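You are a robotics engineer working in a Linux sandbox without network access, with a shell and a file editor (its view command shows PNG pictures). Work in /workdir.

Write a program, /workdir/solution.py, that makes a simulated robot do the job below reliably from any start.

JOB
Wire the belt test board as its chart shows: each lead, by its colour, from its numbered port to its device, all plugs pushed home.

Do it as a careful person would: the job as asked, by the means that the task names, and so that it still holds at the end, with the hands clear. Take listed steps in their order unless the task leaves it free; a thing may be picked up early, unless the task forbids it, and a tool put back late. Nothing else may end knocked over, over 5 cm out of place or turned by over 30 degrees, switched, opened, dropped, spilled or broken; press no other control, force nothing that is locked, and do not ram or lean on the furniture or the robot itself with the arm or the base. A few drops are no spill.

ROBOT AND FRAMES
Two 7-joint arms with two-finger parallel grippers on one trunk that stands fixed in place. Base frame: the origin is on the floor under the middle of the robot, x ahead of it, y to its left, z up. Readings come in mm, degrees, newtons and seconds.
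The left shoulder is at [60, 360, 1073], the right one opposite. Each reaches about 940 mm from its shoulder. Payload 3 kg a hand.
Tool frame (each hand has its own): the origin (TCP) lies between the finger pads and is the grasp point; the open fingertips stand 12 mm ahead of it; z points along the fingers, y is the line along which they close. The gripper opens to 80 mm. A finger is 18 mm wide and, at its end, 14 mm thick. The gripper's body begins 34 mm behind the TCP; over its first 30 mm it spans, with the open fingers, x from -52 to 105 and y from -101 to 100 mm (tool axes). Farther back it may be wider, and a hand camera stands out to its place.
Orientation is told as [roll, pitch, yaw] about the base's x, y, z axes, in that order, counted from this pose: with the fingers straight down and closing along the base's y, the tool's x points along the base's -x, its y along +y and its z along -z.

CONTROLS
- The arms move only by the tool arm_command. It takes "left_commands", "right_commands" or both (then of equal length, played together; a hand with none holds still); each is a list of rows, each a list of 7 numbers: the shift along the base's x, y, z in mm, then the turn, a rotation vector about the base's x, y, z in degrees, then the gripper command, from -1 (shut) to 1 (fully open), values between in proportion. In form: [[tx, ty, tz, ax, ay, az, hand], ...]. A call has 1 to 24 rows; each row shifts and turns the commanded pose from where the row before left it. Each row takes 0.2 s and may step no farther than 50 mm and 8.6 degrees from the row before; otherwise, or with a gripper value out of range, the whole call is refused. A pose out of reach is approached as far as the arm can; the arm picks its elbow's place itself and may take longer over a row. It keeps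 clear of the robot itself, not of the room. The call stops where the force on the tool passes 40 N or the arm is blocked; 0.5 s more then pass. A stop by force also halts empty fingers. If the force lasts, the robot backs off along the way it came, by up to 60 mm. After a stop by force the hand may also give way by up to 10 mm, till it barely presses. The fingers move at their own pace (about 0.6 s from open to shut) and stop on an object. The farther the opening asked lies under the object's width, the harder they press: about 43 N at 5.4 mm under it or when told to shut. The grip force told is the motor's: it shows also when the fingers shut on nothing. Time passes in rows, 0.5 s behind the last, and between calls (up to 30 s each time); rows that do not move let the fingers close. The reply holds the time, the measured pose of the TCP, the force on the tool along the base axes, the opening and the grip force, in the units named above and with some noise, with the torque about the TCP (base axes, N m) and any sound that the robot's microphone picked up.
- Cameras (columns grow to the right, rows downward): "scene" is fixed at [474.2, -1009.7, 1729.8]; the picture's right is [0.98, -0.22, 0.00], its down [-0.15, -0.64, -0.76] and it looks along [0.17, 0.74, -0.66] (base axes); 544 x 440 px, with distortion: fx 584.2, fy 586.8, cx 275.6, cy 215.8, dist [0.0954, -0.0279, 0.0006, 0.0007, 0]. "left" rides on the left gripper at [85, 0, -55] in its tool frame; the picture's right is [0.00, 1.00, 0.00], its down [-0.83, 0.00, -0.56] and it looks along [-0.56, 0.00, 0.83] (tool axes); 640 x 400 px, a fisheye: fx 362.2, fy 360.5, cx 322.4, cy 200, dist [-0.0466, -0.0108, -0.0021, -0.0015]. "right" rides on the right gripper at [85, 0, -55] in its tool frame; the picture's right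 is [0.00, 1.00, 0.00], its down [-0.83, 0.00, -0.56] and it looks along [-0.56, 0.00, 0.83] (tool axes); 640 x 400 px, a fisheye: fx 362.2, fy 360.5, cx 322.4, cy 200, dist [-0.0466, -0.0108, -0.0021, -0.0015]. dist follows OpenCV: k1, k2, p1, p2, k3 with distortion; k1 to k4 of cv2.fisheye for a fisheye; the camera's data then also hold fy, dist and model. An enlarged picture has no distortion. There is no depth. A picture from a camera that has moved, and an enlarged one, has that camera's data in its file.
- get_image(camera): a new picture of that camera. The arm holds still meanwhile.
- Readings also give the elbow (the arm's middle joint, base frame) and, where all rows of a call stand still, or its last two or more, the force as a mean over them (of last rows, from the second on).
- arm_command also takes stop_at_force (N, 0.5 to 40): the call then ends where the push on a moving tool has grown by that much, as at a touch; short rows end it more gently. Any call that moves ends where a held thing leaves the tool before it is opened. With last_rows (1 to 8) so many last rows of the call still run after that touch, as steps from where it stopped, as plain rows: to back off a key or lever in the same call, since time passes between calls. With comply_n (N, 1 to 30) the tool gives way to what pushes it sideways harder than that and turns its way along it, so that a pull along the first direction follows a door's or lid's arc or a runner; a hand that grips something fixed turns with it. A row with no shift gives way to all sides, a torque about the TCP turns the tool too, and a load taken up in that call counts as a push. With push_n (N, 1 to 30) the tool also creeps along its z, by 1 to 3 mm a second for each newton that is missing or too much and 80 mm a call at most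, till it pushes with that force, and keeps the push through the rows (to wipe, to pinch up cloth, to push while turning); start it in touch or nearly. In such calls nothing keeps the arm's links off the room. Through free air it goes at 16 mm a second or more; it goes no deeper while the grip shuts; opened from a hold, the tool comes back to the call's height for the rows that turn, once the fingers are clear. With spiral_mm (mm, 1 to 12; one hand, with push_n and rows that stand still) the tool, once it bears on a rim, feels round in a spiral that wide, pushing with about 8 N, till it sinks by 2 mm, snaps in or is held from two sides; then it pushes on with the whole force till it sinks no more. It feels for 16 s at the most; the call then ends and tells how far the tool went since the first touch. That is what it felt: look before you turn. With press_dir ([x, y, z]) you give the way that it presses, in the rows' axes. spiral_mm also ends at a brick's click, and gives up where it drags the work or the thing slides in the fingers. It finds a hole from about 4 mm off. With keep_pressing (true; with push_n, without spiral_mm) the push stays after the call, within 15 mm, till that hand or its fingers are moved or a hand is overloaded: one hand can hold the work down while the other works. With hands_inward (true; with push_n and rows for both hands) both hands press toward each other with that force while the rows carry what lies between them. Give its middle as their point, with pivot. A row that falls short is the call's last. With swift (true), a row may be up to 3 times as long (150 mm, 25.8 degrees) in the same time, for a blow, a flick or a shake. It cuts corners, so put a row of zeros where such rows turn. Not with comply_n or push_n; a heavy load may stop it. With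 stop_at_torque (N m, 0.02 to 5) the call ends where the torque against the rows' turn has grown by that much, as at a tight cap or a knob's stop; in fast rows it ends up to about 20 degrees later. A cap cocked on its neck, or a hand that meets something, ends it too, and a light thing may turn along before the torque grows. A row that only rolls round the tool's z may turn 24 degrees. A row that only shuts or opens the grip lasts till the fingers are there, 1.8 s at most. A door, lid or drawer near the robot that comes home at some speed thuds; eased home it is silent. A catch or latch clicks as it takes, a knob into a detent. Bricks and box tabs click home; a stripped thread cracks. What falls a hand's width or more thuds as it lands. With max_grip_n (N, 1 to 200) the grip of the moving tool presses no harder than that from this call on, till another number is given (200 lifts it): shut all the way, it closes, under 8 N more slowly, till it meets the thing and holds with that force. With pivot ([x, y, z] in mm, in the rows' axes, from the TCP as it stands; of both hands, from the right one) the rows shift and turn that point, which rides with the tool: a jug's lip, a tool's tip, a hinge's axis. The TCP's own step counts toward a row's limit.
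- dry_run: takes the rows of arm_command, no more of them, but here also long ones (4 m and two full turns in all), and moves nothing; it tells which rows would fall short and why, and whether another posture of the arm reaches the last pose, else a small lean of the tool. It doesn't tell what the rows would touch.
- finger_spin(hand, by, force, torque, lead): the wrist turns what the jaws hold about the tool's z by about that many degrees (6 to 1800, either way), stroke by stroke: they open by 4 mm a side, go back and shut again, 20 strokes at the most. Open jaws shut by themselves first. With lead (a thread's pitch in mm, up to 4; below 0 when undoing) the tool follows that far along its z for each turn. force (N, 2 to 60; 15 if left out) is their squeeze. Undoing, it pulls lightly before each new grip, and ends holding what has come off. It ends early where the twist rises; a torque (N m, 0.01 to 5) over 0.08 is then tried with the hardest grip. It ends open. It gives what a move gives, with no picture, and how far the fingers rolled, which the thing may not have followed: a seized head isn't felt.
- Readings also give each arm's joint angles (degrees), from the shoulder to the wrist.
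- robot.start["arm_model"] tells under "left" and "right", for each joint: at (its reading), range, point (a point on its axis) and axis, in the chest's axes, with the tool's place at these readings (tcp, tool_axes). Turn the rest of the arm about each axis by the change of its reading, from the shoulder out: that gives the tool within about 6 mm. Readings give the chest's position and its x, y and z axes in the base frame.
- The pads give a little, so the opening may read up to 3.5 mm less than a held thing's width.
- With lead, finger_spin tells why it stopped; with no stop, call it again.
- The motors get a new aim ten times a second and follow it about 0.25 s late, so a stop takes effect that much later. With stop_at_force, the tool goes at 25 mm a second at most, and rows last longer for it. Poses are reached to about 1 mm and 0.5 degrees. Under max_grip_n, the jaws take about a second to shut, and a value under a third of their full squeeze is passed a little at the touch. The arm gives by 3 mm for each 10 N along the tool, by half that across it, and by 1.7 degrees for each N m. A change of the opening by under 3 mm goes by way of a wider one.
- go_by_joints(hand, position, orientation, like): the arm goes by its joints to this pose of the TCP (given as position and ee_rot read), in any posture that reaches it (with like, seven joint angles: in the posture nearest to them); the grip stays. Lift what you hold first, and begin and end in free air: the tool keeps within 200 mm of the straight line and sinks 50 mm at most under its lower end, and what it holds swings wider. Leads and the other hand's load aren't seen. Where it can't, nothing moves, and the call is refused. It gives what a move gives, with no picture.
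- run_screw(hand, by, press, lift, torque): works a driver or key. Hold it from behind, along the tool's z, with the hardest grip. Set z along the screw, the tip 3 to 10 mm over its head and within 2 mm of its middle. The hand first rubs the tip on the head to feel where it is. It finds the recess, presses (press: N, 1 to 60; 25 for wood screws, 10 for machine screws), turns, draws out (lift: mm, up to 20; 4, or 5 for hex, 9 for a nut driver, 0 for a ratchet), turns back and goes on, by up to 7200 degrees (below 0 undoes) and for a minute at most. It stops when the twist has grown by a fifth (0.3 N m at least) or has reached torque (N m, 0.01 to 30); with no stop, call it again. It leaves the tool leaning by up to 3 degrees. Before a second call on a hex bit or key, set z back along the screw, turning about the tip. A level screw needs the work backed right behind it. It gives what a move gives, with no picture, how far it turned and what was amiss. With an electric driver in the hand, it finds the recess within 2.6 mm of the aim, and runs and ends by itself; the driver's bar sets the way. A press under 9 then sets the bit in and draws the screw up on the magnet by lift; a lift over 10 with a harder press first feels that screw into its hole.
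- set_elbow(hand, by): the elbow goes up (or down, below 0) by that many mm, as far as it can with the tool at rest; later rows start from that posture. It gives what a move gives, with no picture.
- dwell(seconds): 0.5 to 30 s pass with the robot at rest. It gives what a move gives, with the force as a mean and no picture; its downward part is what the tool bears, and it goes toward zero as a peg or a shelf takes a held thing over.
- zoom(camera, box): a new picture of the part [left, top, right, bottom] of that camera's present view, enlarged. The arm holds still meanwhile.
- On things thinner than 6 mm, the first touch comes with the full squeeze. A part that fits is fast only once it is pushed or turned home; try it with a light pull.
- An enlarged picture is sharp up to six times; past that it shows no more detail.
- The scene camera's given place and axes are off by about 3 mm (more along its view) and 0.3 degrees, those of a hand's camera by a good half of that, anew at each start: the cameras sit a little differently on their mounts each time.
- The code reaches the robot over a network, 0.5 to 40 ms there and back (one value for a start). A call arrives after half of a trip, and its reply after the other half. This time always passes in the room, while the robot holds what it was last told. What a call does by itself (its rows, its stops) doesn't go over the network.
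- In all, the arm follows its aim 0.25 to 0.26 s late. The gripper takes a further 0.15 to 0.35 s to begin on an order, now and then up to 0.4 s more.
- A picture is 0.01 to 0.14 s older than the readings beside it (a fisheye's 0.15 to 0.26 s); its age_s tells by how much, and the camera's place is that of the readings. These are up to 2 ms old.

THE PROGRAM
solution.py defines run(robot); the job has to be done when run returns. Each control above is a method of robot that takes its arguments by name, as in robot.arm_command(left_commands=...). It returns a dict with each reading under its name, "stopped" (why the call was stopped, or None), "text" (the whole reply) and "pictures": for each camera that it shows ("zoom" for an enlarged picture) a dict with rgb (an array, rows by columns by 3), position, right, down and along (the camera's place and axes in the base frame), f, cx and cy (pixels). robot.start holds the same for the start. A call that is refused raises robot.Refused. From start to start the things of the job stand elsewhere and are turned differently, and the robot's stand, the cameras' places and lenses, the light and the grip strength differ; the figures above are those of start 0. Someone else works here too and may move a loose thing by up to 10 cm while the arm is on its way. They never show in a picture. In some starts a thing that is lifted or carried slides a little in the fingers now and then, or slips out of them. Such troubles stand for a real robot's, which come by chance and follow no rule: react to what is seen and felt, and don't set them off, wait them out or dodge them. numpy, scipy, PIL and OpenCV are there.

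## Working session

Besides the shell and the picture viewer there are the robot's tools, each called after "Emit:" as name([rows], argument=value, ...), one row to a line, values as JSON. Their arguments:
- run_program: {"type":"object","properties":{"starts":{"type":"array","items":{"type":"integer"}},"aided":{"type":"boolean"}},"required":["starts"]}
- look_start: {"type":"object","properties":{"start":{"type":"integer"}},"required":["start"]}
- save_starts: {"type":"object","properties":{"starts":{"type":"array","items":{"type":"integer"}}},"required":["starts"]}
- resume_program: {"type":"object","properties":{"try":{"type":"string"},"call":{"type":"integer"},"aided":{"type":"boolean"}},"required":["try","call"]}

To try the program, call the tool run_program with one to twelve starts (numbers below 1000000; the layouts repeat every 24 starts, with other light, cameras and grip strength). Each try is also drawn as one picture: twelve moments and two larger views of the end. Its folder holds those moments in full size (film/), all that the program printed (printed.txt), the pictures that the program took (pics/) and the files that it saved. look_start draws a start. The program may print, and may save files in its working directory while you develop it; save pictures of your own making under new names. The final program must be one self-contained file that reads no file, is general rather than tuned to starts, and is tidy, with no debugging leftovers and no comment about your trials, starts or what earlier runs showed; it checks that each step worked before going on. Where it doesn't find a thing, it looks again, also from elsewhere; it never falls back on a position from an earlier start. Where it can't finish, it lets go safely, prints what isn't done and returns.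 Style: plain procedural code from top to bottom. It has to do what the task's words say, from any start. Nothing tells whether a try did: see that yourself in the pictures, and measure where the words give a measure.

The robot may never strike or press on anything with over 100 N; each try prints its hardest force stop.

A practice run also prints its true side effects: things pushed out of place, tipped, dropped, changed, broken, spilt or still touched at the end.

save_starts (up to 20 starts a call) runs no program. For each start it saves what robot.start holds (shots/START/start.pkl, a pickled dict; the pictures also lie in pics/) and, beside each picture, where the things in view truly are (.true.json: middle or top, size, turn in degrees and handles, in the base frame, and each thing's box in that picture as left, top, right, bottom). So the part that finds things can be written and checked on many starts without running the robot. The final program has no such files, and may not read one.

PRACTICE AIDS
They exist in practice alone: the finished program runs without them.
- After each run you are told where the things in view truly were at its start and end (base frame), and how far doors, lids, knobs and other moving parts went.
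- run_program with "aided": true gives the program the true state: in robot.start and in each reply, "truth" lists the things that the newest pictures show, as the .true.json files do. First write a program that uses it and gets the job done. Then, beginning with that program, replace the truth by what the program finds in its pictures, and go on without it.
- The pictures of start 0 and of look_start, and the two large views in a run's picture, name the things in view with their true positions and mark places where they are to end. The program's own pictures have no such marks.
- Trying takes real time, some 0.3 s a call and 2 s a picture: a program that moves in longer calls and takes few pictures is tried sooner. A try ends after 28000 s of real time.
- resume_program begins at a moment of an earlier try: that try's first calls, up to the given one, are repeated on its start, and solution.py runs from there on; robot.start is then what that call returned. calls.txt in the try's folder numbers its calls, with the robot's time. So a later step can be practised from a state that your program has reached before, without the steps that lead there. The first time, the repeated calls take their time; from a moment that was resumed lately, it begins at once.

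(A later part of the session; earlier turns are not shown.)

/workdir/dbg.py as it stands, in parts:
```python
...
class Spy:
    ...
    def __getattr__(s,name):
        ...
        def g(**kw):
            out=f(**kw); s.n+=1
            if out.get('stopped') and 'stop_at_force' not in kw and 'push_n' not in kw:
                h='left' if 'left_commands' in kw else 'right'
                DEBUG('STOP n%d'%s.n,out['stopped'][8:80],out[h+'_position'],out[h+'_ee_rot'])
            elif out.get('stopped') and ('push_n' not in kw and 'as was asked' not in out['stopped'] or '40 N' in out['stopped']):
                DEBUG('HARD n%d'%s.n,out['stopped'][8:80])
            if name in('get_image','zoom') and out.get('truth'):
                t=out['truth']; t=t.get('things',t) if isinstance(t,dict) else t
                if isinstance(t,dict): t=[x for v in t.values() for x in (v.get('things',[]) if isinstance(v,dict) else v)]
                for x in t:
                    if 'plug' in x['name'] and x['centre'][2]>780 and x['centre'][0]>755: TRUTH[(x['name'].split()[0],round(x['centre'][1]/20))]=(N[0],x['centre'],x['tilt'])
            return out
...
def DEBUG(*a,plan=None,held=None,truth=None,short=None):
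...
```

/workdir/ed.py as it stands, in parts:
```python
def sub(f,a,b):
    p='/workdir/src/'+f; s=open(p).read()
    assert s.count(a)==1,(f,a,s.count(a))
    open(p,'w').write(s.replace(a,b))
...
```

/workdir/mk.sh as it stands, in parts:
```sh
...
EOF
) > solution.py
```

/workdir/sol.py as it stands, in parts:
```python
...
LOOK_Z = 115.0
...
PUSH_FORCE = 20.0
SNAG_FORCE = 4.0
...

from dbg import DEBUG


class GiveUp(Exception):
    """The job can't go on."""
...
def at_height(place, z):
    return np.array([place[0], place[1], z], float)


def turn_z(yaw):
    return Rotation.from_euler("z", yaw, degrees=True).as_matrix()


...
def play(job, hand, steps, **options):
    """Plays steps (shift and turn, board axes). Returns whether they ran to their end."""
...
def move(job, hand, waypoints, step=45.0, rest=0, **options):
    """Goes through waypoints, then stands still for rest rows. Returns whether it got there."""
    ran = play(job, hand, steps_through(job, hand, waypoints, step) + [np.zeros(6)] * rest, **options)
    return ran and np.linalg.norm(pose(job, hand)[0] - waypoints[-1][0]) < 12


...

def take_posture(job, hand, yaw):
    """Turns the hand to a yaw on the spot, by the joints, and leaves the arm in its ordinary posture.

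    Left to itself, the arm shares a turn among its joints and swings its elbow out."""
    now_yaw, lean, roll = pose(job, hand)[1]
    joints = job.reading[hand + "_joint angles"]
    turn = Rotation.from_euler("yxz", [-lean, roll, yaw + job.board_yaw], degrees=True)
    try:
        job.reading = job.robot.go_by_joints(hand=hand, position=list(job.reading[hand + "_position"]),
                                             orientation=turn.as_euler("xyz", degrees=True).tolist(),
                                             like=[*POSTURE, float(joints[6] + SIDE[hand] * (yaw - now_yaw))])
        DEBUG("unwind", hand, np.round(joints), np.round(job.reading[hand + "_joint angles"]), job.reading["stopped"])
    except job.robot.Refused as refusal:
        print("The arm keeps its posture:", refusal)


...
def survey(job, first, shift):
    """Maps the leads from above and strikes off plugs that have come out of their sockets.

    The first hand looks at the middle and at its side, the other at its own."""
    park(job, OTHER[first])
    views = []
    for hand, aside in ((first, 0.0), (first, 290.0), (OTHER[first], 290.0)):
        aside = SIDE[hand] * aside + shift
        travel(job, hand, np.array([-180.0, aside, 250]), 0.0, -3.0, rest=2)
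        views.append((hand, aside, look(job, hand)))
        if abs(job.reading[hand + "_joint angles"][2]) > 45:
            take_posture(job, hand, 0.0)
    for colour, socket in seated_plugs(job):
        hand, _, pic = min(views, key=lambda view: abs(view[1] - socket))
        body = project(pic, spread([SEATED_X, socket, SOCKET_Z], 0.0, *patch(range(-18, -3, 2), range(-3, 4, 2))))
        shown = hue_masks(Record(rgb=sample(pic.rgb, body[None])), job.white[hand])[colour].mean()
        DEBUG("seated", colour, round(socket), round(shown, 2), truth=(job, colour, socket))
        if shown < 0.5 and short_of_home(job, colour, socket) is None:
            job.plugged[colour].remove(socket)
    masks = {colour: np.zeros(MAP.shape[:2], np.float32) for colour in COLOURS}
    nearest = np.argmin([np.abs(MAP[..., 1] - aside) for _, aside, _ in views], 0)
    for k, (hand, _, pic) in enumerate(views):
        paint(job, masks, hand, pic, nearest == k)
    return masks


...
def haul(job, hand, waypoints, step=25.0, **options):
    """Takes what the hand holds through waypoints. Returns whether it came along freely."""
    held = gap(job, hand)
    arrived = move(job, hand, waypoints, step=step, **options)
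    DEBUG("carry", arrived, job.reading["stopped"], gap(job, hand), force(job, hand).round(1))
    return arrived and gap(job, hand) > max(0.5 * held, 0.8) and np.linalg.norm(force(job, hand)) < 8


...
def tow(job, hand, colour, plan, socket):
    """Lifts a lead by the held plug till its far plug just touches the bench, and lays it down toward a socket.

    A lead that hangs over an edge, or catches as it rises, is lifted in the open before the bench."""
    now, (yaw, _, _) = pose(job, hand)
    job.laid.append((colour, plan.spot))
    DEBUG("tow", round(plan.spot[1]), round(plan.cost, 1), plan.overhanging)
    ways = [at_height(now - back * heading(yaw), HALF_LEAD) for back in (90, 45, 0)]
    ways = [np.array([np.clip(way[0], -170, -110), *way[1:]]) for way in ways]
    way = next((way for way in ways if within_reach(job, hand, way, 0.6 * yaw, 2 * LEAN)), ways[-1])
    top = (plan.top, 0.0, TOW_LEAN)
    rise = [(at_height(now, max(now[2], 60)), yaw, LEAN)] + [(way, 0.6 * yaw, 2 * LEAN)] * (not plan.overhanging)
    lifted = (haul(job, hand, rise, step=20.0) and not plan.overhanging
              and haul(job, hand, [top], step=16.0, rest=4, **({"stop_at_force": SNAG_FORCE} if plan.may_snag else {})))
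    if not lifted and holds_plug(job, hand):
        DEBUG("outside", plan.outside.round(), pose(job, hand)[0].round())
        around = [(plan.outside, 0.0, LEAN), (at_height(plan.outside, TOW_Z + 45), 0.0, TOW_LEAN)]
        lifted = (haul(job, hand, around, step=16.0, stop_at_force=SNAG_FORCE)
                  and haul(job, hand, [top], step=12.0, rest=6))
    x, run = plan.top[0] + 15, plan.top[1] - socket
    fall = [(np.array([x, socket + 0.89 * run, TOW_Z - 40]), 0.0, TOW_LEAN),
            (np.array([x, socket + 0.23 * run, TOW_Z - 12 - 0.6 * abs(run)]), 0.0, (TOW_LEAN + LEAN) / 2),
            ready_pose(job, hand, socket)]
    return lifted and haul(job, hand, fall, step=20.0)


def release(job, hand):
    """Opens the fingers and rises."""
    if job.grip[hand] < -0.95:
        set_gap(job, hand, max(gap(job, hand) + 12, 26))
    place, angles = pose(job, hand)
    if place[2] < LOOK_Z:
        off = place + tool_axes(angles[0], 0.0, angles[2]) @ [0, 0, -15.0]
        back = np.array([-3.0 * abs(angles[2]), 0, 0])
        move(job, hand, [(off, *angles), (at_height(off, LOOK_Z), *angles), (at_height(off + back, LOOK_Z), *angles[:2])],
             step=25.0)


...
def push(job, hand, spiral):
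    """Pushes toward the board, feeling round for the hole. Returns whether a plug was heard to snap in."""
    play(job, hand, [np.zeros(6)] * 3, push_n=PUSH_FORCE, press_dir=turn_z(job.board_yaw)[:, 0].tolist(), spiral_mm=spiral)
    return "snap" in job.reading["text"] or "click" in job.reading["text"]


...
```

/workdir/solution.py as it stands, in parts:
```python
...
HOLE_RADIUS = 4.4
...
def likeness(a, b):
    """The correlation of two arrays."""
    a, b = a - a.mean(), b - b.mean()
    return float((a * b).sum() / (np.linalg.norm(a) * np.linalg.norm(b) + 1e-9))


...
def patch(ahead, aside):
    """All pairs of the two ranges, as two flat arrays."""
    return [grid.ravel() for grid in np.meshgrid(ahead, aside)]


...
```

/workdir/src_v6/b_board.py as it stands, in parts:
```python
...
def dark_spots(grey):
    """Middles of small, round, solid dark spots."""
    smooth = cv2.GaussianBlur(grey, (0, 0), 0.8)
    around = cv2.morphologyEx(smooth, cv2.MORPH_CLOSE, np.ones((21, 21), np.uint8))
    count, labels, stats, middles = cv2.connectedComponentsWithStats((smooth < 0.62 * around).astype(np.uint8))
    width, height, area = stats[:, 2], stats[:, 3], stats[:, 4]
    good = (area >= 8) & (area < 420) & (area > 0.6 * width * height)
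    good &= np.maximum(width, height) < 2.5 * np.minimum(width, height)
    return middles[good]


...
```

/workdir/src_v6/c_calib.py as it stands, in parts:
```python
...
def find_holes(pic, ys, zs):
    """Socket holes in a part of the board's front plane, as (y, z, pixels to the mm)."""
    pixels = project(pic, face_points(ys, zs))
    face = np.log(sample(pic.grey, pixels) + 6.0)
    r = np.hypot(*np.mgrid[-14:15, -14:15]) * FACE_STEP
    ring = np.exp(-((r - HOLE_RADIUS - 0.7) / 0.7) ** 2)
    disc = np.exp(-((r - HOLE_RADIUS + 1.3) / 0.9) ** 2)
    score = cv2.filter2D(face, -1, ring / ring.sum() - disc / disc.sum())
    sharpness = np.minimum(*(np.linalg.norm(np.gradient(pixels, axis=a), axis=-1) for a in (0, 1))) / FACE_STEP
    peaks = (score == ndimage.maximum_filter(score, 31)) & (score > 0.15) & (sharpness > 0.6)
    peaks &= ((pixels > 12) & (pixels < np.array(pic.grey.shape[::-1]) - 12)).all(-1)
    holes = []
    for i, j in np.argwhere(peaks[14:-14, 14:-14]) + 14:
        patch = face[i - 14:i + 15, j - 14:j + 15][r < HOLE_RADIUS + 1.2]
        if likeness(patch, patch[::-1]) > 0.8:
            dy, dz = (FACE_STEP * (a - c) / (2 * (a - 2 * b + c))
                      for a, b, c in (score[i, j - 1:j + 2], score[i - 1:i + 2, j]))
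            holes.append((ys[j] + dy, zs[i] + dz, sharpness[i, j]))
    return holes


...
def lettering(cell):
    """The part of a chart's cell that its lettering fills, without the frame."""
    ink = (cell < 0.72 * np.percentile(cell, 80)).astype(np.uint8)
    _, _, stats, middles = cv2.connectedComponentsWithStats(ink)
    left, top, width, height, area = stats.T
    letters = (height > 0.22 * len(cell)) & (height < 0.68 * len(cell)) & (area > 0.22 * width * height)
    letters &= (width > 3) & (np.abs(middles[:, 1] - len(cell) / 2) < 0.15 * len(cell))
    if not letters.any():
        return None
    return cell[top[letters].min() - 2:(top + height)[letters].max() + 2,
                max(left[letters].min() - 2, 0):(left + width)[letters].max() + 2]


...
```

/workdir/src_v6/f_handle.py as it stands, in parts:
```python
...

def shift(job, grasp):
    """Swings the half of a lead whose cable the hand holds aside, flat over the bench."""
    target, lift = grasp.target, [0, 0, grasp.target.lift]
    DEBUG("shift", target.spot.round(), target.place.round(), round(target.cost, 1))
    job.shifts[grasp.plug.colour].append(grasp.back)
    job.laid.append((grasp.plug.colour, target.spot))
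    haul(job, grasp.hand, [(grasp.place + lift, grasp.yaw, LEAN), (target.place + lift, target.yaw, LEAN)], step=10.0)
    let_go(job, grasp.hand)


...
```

```bash
cd /workdir; grep -v "^unwind" runs/030_start18/log.txt | cut -c1-170
```

```text
case False left -50 335 455 -1
   top True max elbow [ 206.  323. 1365.] [-16.  17.  62.  92. -50.  56.  61.] end [ 279.  259. 1297.] [  9.  37.  53.  65. -64.  69.  62.]
   fall True max elbow [ 286.  478. 1275.] [-42.  41.  51. 114. -54.  39.  41.] end [ 286.  478. 1275.] [-42.  41.  51. 114. -54.  39.  41.]
   survey True max elbow [ 314.  347. 1277.] [-13.  43.  60.  94. -38.  68.  56.] end [ 315.  324. 1268.] [ -7.  44.  59.  88. -37.  72.  57.]
case False left 100 0 15 1
   top True max elbow [  22.  400. 1395.] [ 17. -23. -18. 130. -10.  32.   4.] end [ 124.  396. 1391.] [ 21.  -3. -38. 111.  17.  33. -29.]
   fall True max elbow [ 144.  369. 1390.] [ 25.   0. -32. 121.  10.  22. -14.] end [ 258.  217. 1288.] [ 42.  35. -20. 106.  12.  32.  17.]
   survey True max elbow [ 195.  266. 1354.] [ 44.  16. -20. 110.   8.  58.  20.] end [ 195.  266. 1354.] [ 44.  16. -20. 110.   8.  58.  20.]
case False left 0 0 15 1
   top True max elbow [  34.  405. 1397.] [ 29. -22. -19. 129. -23.  34.  23.] end [ 102.  401. 1395.] [ 36.  -9. -42. 117.  -1.  30.  -7.]
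   fall True max elbow [ 138.  358. 1392.] [ 38.  -0. -36. 122.  -5.  21.   6.] end [ 265.  190. 1258.] [ 45.  42. -17.  93.   9.  38.  26.]
   survey True max elbow [ 216.  228. 1328.] [ 46.  24. -15.  98.   9.  61.  28.] end [ 216.  228. 1328.] [ 46.  24. -15.  98.   9.  61.  28.]
case False right -50 0 16 -1
   top True max elbow [  24. -416. 1390.] [ 30. -25. -23. 130. -23.  34.  20.] end [ 108. -402. 1393.] [ 39.  -8. -50. 115.   5.  31. -16.]
   fall True max elbow [ 139. -367. 1390.] [ 41.  -1. -43. 123.   3.  21.  -4.] end [ 252. -182. 1267.] [ 50.  40. -26. 100.  19.  36.  17.]
   survey True max elbow [ 196. -235. 1342.] [ 54.  21. -28. 104.  13.  60.  21.] end [ 196. -235. 1342.] [ 54.  21. -28. 104.  13.  60.  21.]
case False right -50 42 -585 -1
   top True max elbow [ 110. -354. 1394.] [-28.  -7.  19. 117.  16.  30. -20.] end [ 110. -354. 1394.] [-28.  -7.  19. 117.  16.  30. -20.]
   fall True max elbow [ 200. -361. 1368.] [-16.  12.  29. 120. -30.  23.  36.] end [ 328. -292. 1252.] [  7.  44.  28.  92. -35.  43.  51.]
   survey True max elbow [ 249. -328. 1337.] [ -6.  23.  39. 105. -15.  60.  39.] end [ 249. -328. 1337.] [ -6.  23.  39. 105. -15.  60.  39.]
case True left -50 335 455 -1
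   top True max elbow [ 201.  322. 1364.] [-14.  16.  59.  92. -49.  55.  61.] end [ 277.  257. 1295.] [ 10.  37.  52.  65. -63.  69.  62.]
   set [ 248.  237. 1308.] [ 25.  30.  25.  66. -45.  61.  57.] 1.4 [ 0.4 -0.5  0. ] None
   fall True max elbow [ 277.  382. 1313.] [-14.  28.  20. 117. -22.  27.  22.] end [ 277.  382. 1313.] [-14.  28.  20. 117. -22.  27.  22.]
   survey True max elbow [ 272.  286. 1309.] [  9.  30.  30.  95. -16.  61.  44.] end [ 275.  270. 1301.] [ 12.  33.  30.  89. -16.  66.  46.]
case True left 100 0 15 1
   top True max elbow [  20.  422. 1392.] [ 26. -24. -27. 130. -18.  32.   9.] end [ 120.  396. 1392.] [ 37.  -4. -54. 112.  14.  33. -27.]
   set [ 120.  396. 1392.] [ 37.  -4. -54. 112.  14.  33. -27.] 0.8 [ 0.1 -0.2 -0.3] None
   fall True max elbow [ 143.  369. 1389.] [ 40.   0. -47. 121.  10.  22. -14.] end [ 252.  194. 1280.] [ 50.  38. -29. 105.  23.  34.  10.]
   survey True max elbow [ 187.  246. 1350.] [ 58.  19. -36. 110.  14.  58.  16.] end [ 187.  246. 1350.] [ 58.  19. -36. 110.  14.  58.  16.]
case True left 0 0 15 1
   top True max elbow [  30.  409. 1396.] [ 31. -22. -20. 129. -24.  34.  24.] end [  99.  400. 1396.] [ 35. -10. -42. 118.  -2.  29.  -7.]
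   set [  99.  400. 1396.] [ 35. -10. -42. 118.  -2.  29.  -7.] 0.8 [ 0.   0.3 -0.3] None
   fall True max elbow [ 143.  356. 1391.] [ 38.  -0. -35. 122.  -5.  21.   6.] end [ 264.  183. 1258.] [ 46.  42. -18.  93.  11.  38.  26.]
   survey True max elbow [ 210.  224. 1328.] [ 48.  24. -17.  98.  10.  61.  27.] end [ 210.  224. 1328.] [ 48.  24. -17.  98.  10.  61.  27.]
case True right -50 0 16 -1
   top True max elbow [  24. -415. 1393.] [ 29. -24. -22. 130. -22.  34.  20.] end [ 108. -399. 1394.] [ 36.  -7. -47. 115.   6.  31. -17.]
   set [ 108. -399. 1394.] [ 36.  -7. -47. 115.   6.  31. -17.] 0.8 [ 0.  -0.2  0.1] None
   fall True max elbow [ 140. -365. 1391.] [ 39.  -1. -41. 122.   2.  22.  -3.] end [ 259. -193. 1270.] [ 47.  39. -22. 100.  15.  36.  19.]
   survey True max elbow [ 199. -238. 1338.] [ 52.  21. -25. 104.  12.  60.  22.] end [ 199. -238. 1338.] [ 52.  21. -25. 104.  12.  60.  22.]
case True right -50 42 -585 -1
   top True max elbow [ 109. -356. 1396.] [-31.  -6.  21. 117.  16.  30. -20.] end [ 109. -356. 1396.] [-31.  -6.  21. 117.  16.  30. -20.]
   set [ 109. -356. 1396.] [-31.  -7.  21. 117.  16.  30. -20.] 0.8 [ 0.  -0.1 -0.3] None
   fall True max elbow [ 205. -361. 1366.] [-19.  13.  32. 119. -32.  24.  37.] end [ 330. -295. 1251.] [  5.  44.  30.  92. -38.  44.  52.]
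   survey True max elbow [ 253. -334. 1334.] [ -8.  25.  42. 104. -17.  60.  40.] end [ 253. -334. 1334.] [ -8.  25.  42. 104. -17.  60.  40.]
```

```bash
cd /workdir && cat > /tmp/e1.py <<'EOF'
from ed import *
sub('a_base.py','''def take_posture(job, hand, yaw):''','''def is_twisted(job, hand):
    """Whether the upper arm has turned so far about itself that the elbow may swing out."""
    return abs(job.reading[hand + "_joint angles"][2]) > 30


def take_posture(job, hand, yaw):''')
sub('d_survey.py','''if abs(job.reading[hand + "_joint angles"][2]) > 45:''','''if is_twisted(job, hand):''')
sub('f_handle.py','''    x, run = plan.top[0] + 15, plan.top[1] - socket
''','''    if not lifted:
        return False
    if is_twisted(job, hand):
        job.reading = job.robot.set_elbow(hand=hand, by=200)
    x, run = plan.top[0] + 15, plan.top[1] - socket
''')
sub('f_handle.py','return lifted and haul(job, hand, fall, step=20.0)','return haul(job, hand, fall, step=20.0)')
sub('f_handle.py','''        back = np.array([-3.0 * abs(angles[2]), 0, 0])
        move(job, hand, [(off, *angles), (at_height(off, LOOK_Z), *angles), (at_height(off + back, LOOK_Z), *angles[:2])],
             step=25.0)
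''','''        up = at_height(off, LOOK_Z)
        move(job, hand, [(off, *angles), (up, *angles), (up - [3.0 * abs(angles[2]), 0, 0], *angles[:2])], step=25.0)
''')
sub('f_handle.py','''    play(job, hand, [np.zeros(6)] * 3, push_n=PUSH_FORCE, press_dir=turn_z(job.board_yaw)[:, 0].tolist(), spiral_mm=spiral)
''','''    ahead = turn_z(job.board_yaw)[:, 0].tolist()
    play(job, hand, [np.zeros(6)] * 3, push_n=PUSH_FORCE, press_dir=ahead, spiral_mm=spiral)
''')
sub('f_handle.py','''    lifted = (haul(job, hand, rise, step=20.0) and not plan.overhanging
              and haul(job, hand, [top], step=16.0, rest=4, **({"stop_at_force": SNAG_FORCE} if plan.may_snag else {})))
''','''    guard = {"stop_at_force": SNAG_FORCE} if plan.may_snag else {}
    lifted = (haul(job, hand, rise, step=20.0) and not plan.overhanging
              and haul(job, hand, [top], step=16.0, rest=4, **guard))
''')
s=open('dbg.py').read()
s=s.replace("""            if name in('get_image','zoom') and out.get('truth'):""","""            if name!='dry_run' and (out['left_elbow'][1]>425 or out['right_elbow'][1]<-500):
                DEBUG('ELBOW n%d'%s.n,name,out['left_elbow'],out['right_elbow'],out['left_position'],out['left_ee_rot'])
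            if name in('get_image','zoom') and out.get('truth'):""")
open('dbg.py','w').write(s)
EOF
PYTHONPATH=. python3 /tmp/e1.py
cat > fin.sh <<'EOF'
#!/bin/bash
# builds the final solution.py, without the development lines
cd /workdir; ./build.sh; python3 - <<'PY'
import re
s=open('sol.py').read()
s=s.replace('from dbg import DEBUG\n\n\n','')
s=''.join(l for l in s.splitlines(True) if not l.lstrip().startswith('DEBUG('))
s=s.rstrip()+'\n'
assert 'DEBUG' not in s and 'dbg' not in s
compile(s,'solution.py','exec')
open('solution.py','w').write(s)
PY
EOF
chmod +x fin.sh; ./fin.sh; awk 'length>120{print FILENAME": "FNR": "length}' solution.py; python3 -m pyflakes solution.py 2>&1 | head; python3 - <<'EOF'
import re,ast
s=open('/workdir/solution.py').read()
t=ast.parse(s)
names=[n.name for n in t.body if isinstance(n,(ast.FunctionDef,ast.ClassDef))]+[x.id for n in t.body if isinstance(n,ast.Assign) for x in n.targets if isinstance(x,ast.Name)]
print('unused:',[n for n in names if len(re.findall(r'\b'+n+r'\b',s))<2])
for f in t.body:
    if isinstance(f,ast.FunctionDef):
        st={n.id for n in ast.walk(f) if isinstance(n,ast.Name) and isinstance(n.ctx,ast.Store)}|{a.arg for a in f.args.args}
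        ld={n.id for n in ast.walk(f) if isinstance(n,ast.Name) and isinstance(n.ctx,ast.Load)}
        if st-ld-{'_'}: print(f.name,st-ld-{'_'})
        sh=st&set(names)
        if sh: print(f.name,'shadows',sh)
print(len(s.splitlines()))
EOF
grep -n -B3 -A1 '^# -----' solution.py | cut -c1-90 | head -70
```

```text
solution.py: 1344: 121
python3.13: No module named pyflakes
unused: []
steps_through shadows {'shift'}
dark_spots {'labels', 'count'}
find_holes shadows {'patch'}
lettering shadows {'cell'}
chart_rows shadows {'cell'}
study_board shadows {'shift'}
survey shadows {'shift'}
grasps shadows {'shift'}
carry shadows {'run'}
tow shadows {'run'}
1492
75-    """The job can't go on."""
76-
77-
78:# ---------------------------------------------------------------- geometry
79-
--
151-    return float((a * b).sum() / (np.linalg.norm(a) * np.linalg.norm(b) + 1e-9))
152-
153-
154:# ---------------------------------------------------------------- arms and cameras
155-
--
277-    return placed(job, shoot(job, hand, box), job.mount[hand])
278-
279-
280:# ---------------------------------------------------------------- finding the board
281-
--
343-        move(job, hand, [(at_height(place, max(place[2], rest[2] - 110)), yaw, lean), 
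344-
345-
346:# ---------------------------------------------------------------- sockets and calibra
347-
--
416-            * np.clip((saturation / full - 0.35) / 0.4, 0, 1) for colour, (own, full) 
417-
418-
419:# ---------------------------------------------------------------- the chart
420-
--
522-    raise GiveUp("the chart couldn't be matched to the board's labels")
523-
524-
525:# ---------------------------------------------------------------- seeing the leads
526-
--
749-    return masks
750-
751-
752:# ---------------------------------------------------------------- where a hand can go
753-
--
809-    return ~clash.any(1)
810-
811-
812:# ---------------------------------------------------------------- choosing a grasp
813-
--
923-    return cheapest(options) or Record(cost=NO_WAY)
924-
925-
926:# ---------------------------------------------------------------- choosing where thin
927-
--
1043-    return lane, np.array([lane + aside, side * out, DRAG_Z]), pull_facing(plugs, plu
1044-
1045-
1046:# ---------------------------------------------------------------- choosing what to d
1047-
--
1146-    return None, None
1147-
1148-
1149:# ---------------------------------------------------------------- handling
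1150-
--
1400-        let_go(job, hand)
1401-
1402-
1403:# ---------------------------------------------------------------- the job
```

```bash
cd /workdir && sed -n 1344p solution.py && cat > /tmp/e1.py <<'EOF'
from ed import *
import re
sub('f_handle.py','def shift(job, grasp):','def swing_aside(job, grasp):')
sub('g_run.py','        shift(job, grasp)','        swing_aside(job, grasp)')
sub('c_calib.py','''        patch = face[i - 14:i + 15, j - 14:j + 15][r < HOLE_RADIUS + 1.2]
        if likeness(patch, patch[::-1]) > 0.8:''','''        hole = face[i - 14:i + 15, j - 14:j + 15][r < HOLE_RADIUS + 1.2]
        if likeness(hole, hole[::-1]) > 0.8:''')
s=open('src/c_calib.py').read()
s=re.sub(r'\bcells\b','fields',s); s=re.sub(r'\bcell\b','field',s)
open('src/c_calib.py','w').write(s)
s=open('src/f_handle.py').read()
s=re.sub(r'\brun\b','span',s)
open('src/f_handle.py','w').write(s)
sub('b_board.py','count, labels, stats, middles =','_, _, stats, middles =')
EOF
PYTHONPATH=. python3 /tmp/e1.py && diff -r src_v6 src | grep '^>' | cut -c1-150
```

```text
    """Pushes the held plug into a socket; with the hand at mouth, its tip is at the hole. Returns whether it is home."""
> def is_twisted(job, hand):
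>     """Whether the upper arm has turned so far about itself that the elbow may swing out."""
>     return abs(job.reading[hand + "_joint angles"][2]) > 30
> 
> 
>     _, _, stats, middles = cv2.connectedComponentsWithStats((smooth < 0.62 * around).astype(np.uint8))
>         hole = face[i - 14:i + 15, j - 14:j + 15][r < HOLE_RADIUS + 1.2]
>         if likeness(hole, hole[::-1]) > 0.8:
> def lettering(field):
>     """The part of a chart's field that its lettering fills, without the frame."""
>     ink = (field < 0.72 * np.percentile(field, 80)).astype(np.uint8)
>     letters = (height > 0.22 * len(field)) & (height < 0.68 * len(field)) & (area > 0.22 * width * height)
>     letters &= (width > 3) & (np.abs(middles[:, 1] - len(field) / 2) < 0.15 * len(field))
>     return field[top[letters].min() - 2:(top + height)[letters].max() + 2,
>             fields = [np.stack(np.meshgrid(np.arange(*span), 60.0 * row + np.arange(-28, 28)), -1)
>             rows[COLOURS[k]] = [lettering(sample(grey, cv2.perspectiveTransform(field, warp))) for field in fields]
>         if is_twisted(job, hand):
>     span = place[1] - now[1]
>     late = yaw + np.sign(span) * np.clip(np.sign(span) * (now_yaw - yaw), 0, 70)
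>     first = np.array([np.clip(now[0], -180, -140), now[1] + np.clip(span / 3, -60, 60), place[2]])
>     last = np.array([min(place[0], -110 - 2 * abs(roll)), place[1] - np.clip(span / 3, -50, 50), place[2]])
>     guard = {"stop_at_force": SNAG_FORCE} if plan.may_snag else {}
>               and haul(job, hand, [top], step=16.0, rest=4, **guard))
>     if not lifted:
>         return False
>     if is_twisted(job, hand):
>         job.reading = job.robot.set_elbow(hand=hand, by=200)
>     x, span = plan.top[0] + 15, plan.top[1] - socket
>     fall = [(np.array([x, socket + 0.89 * span, TOW_Z - 40]), 0.0, TOW_LEAN),
>             (np.array([x, socket + 0.23 * span, TOW_Z - 12 - 0.6 * abs(span)]), 0.0, (TOW_LEAN + LEAN) / 2),
>     return haul(job, hand, fall, step=20.0)
>         up = at_height(off, LOOK_Z)
>         move(job, hand, [(off, *angles), (up, *angles), (up - [3.0 * abs(angles[2]), 0, 0], *angles[:2])], step=25.0)
> def swing_aside(job, grasp):
>     ahead = turn_z(job.board_yaw)[:, 0].tolist()
>     play(job, hand, [np.zeros(6)] * 3, push_n=PUSH_FORCE, press_dir=ahead, spiral_mm=spiral)
>         swing_aside(job, grasp)
```

```bash
cd /workdir && cat > /tmp/e1.py <<'EOF'
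from ed import *
sub('f_handle.py','"""Pushes the held plug into a socket; with the hand at mouth, its tip is at the hole. Returns whether it is home."""','"""Pushes the held plug in; with the hand at mouth, its tip is at the hole. Returns whether it is home."""')
sub('c_calib.py','''    return field[top[letters].min() - 2:(top + height)[letters].max() + 2,
                max(''','''    return field[top[letters].min() - 2:(top + height)[letters].max() + 2,
                 max(''')
EOF
PYTHONPATH=. python3 /tmp/e1.py && ./fin.sh && awk 'length>120{print FILENAME": "FNR": "length}' solution.py; python3 -c "import solution; print('ok')"; grep -nE "open\(|pickle|truth|dbg|import " solution.py; cp -r src src_v7; cp solution.py final_v7.py
```

```text
ok
7:from itertools import product
8:from types import SimpleNamespace as Record
10:import cv2
11:import numpy as np
12:from scipy import ndimage, optimize
13:from scipy.spatial.transform import Rotation
```

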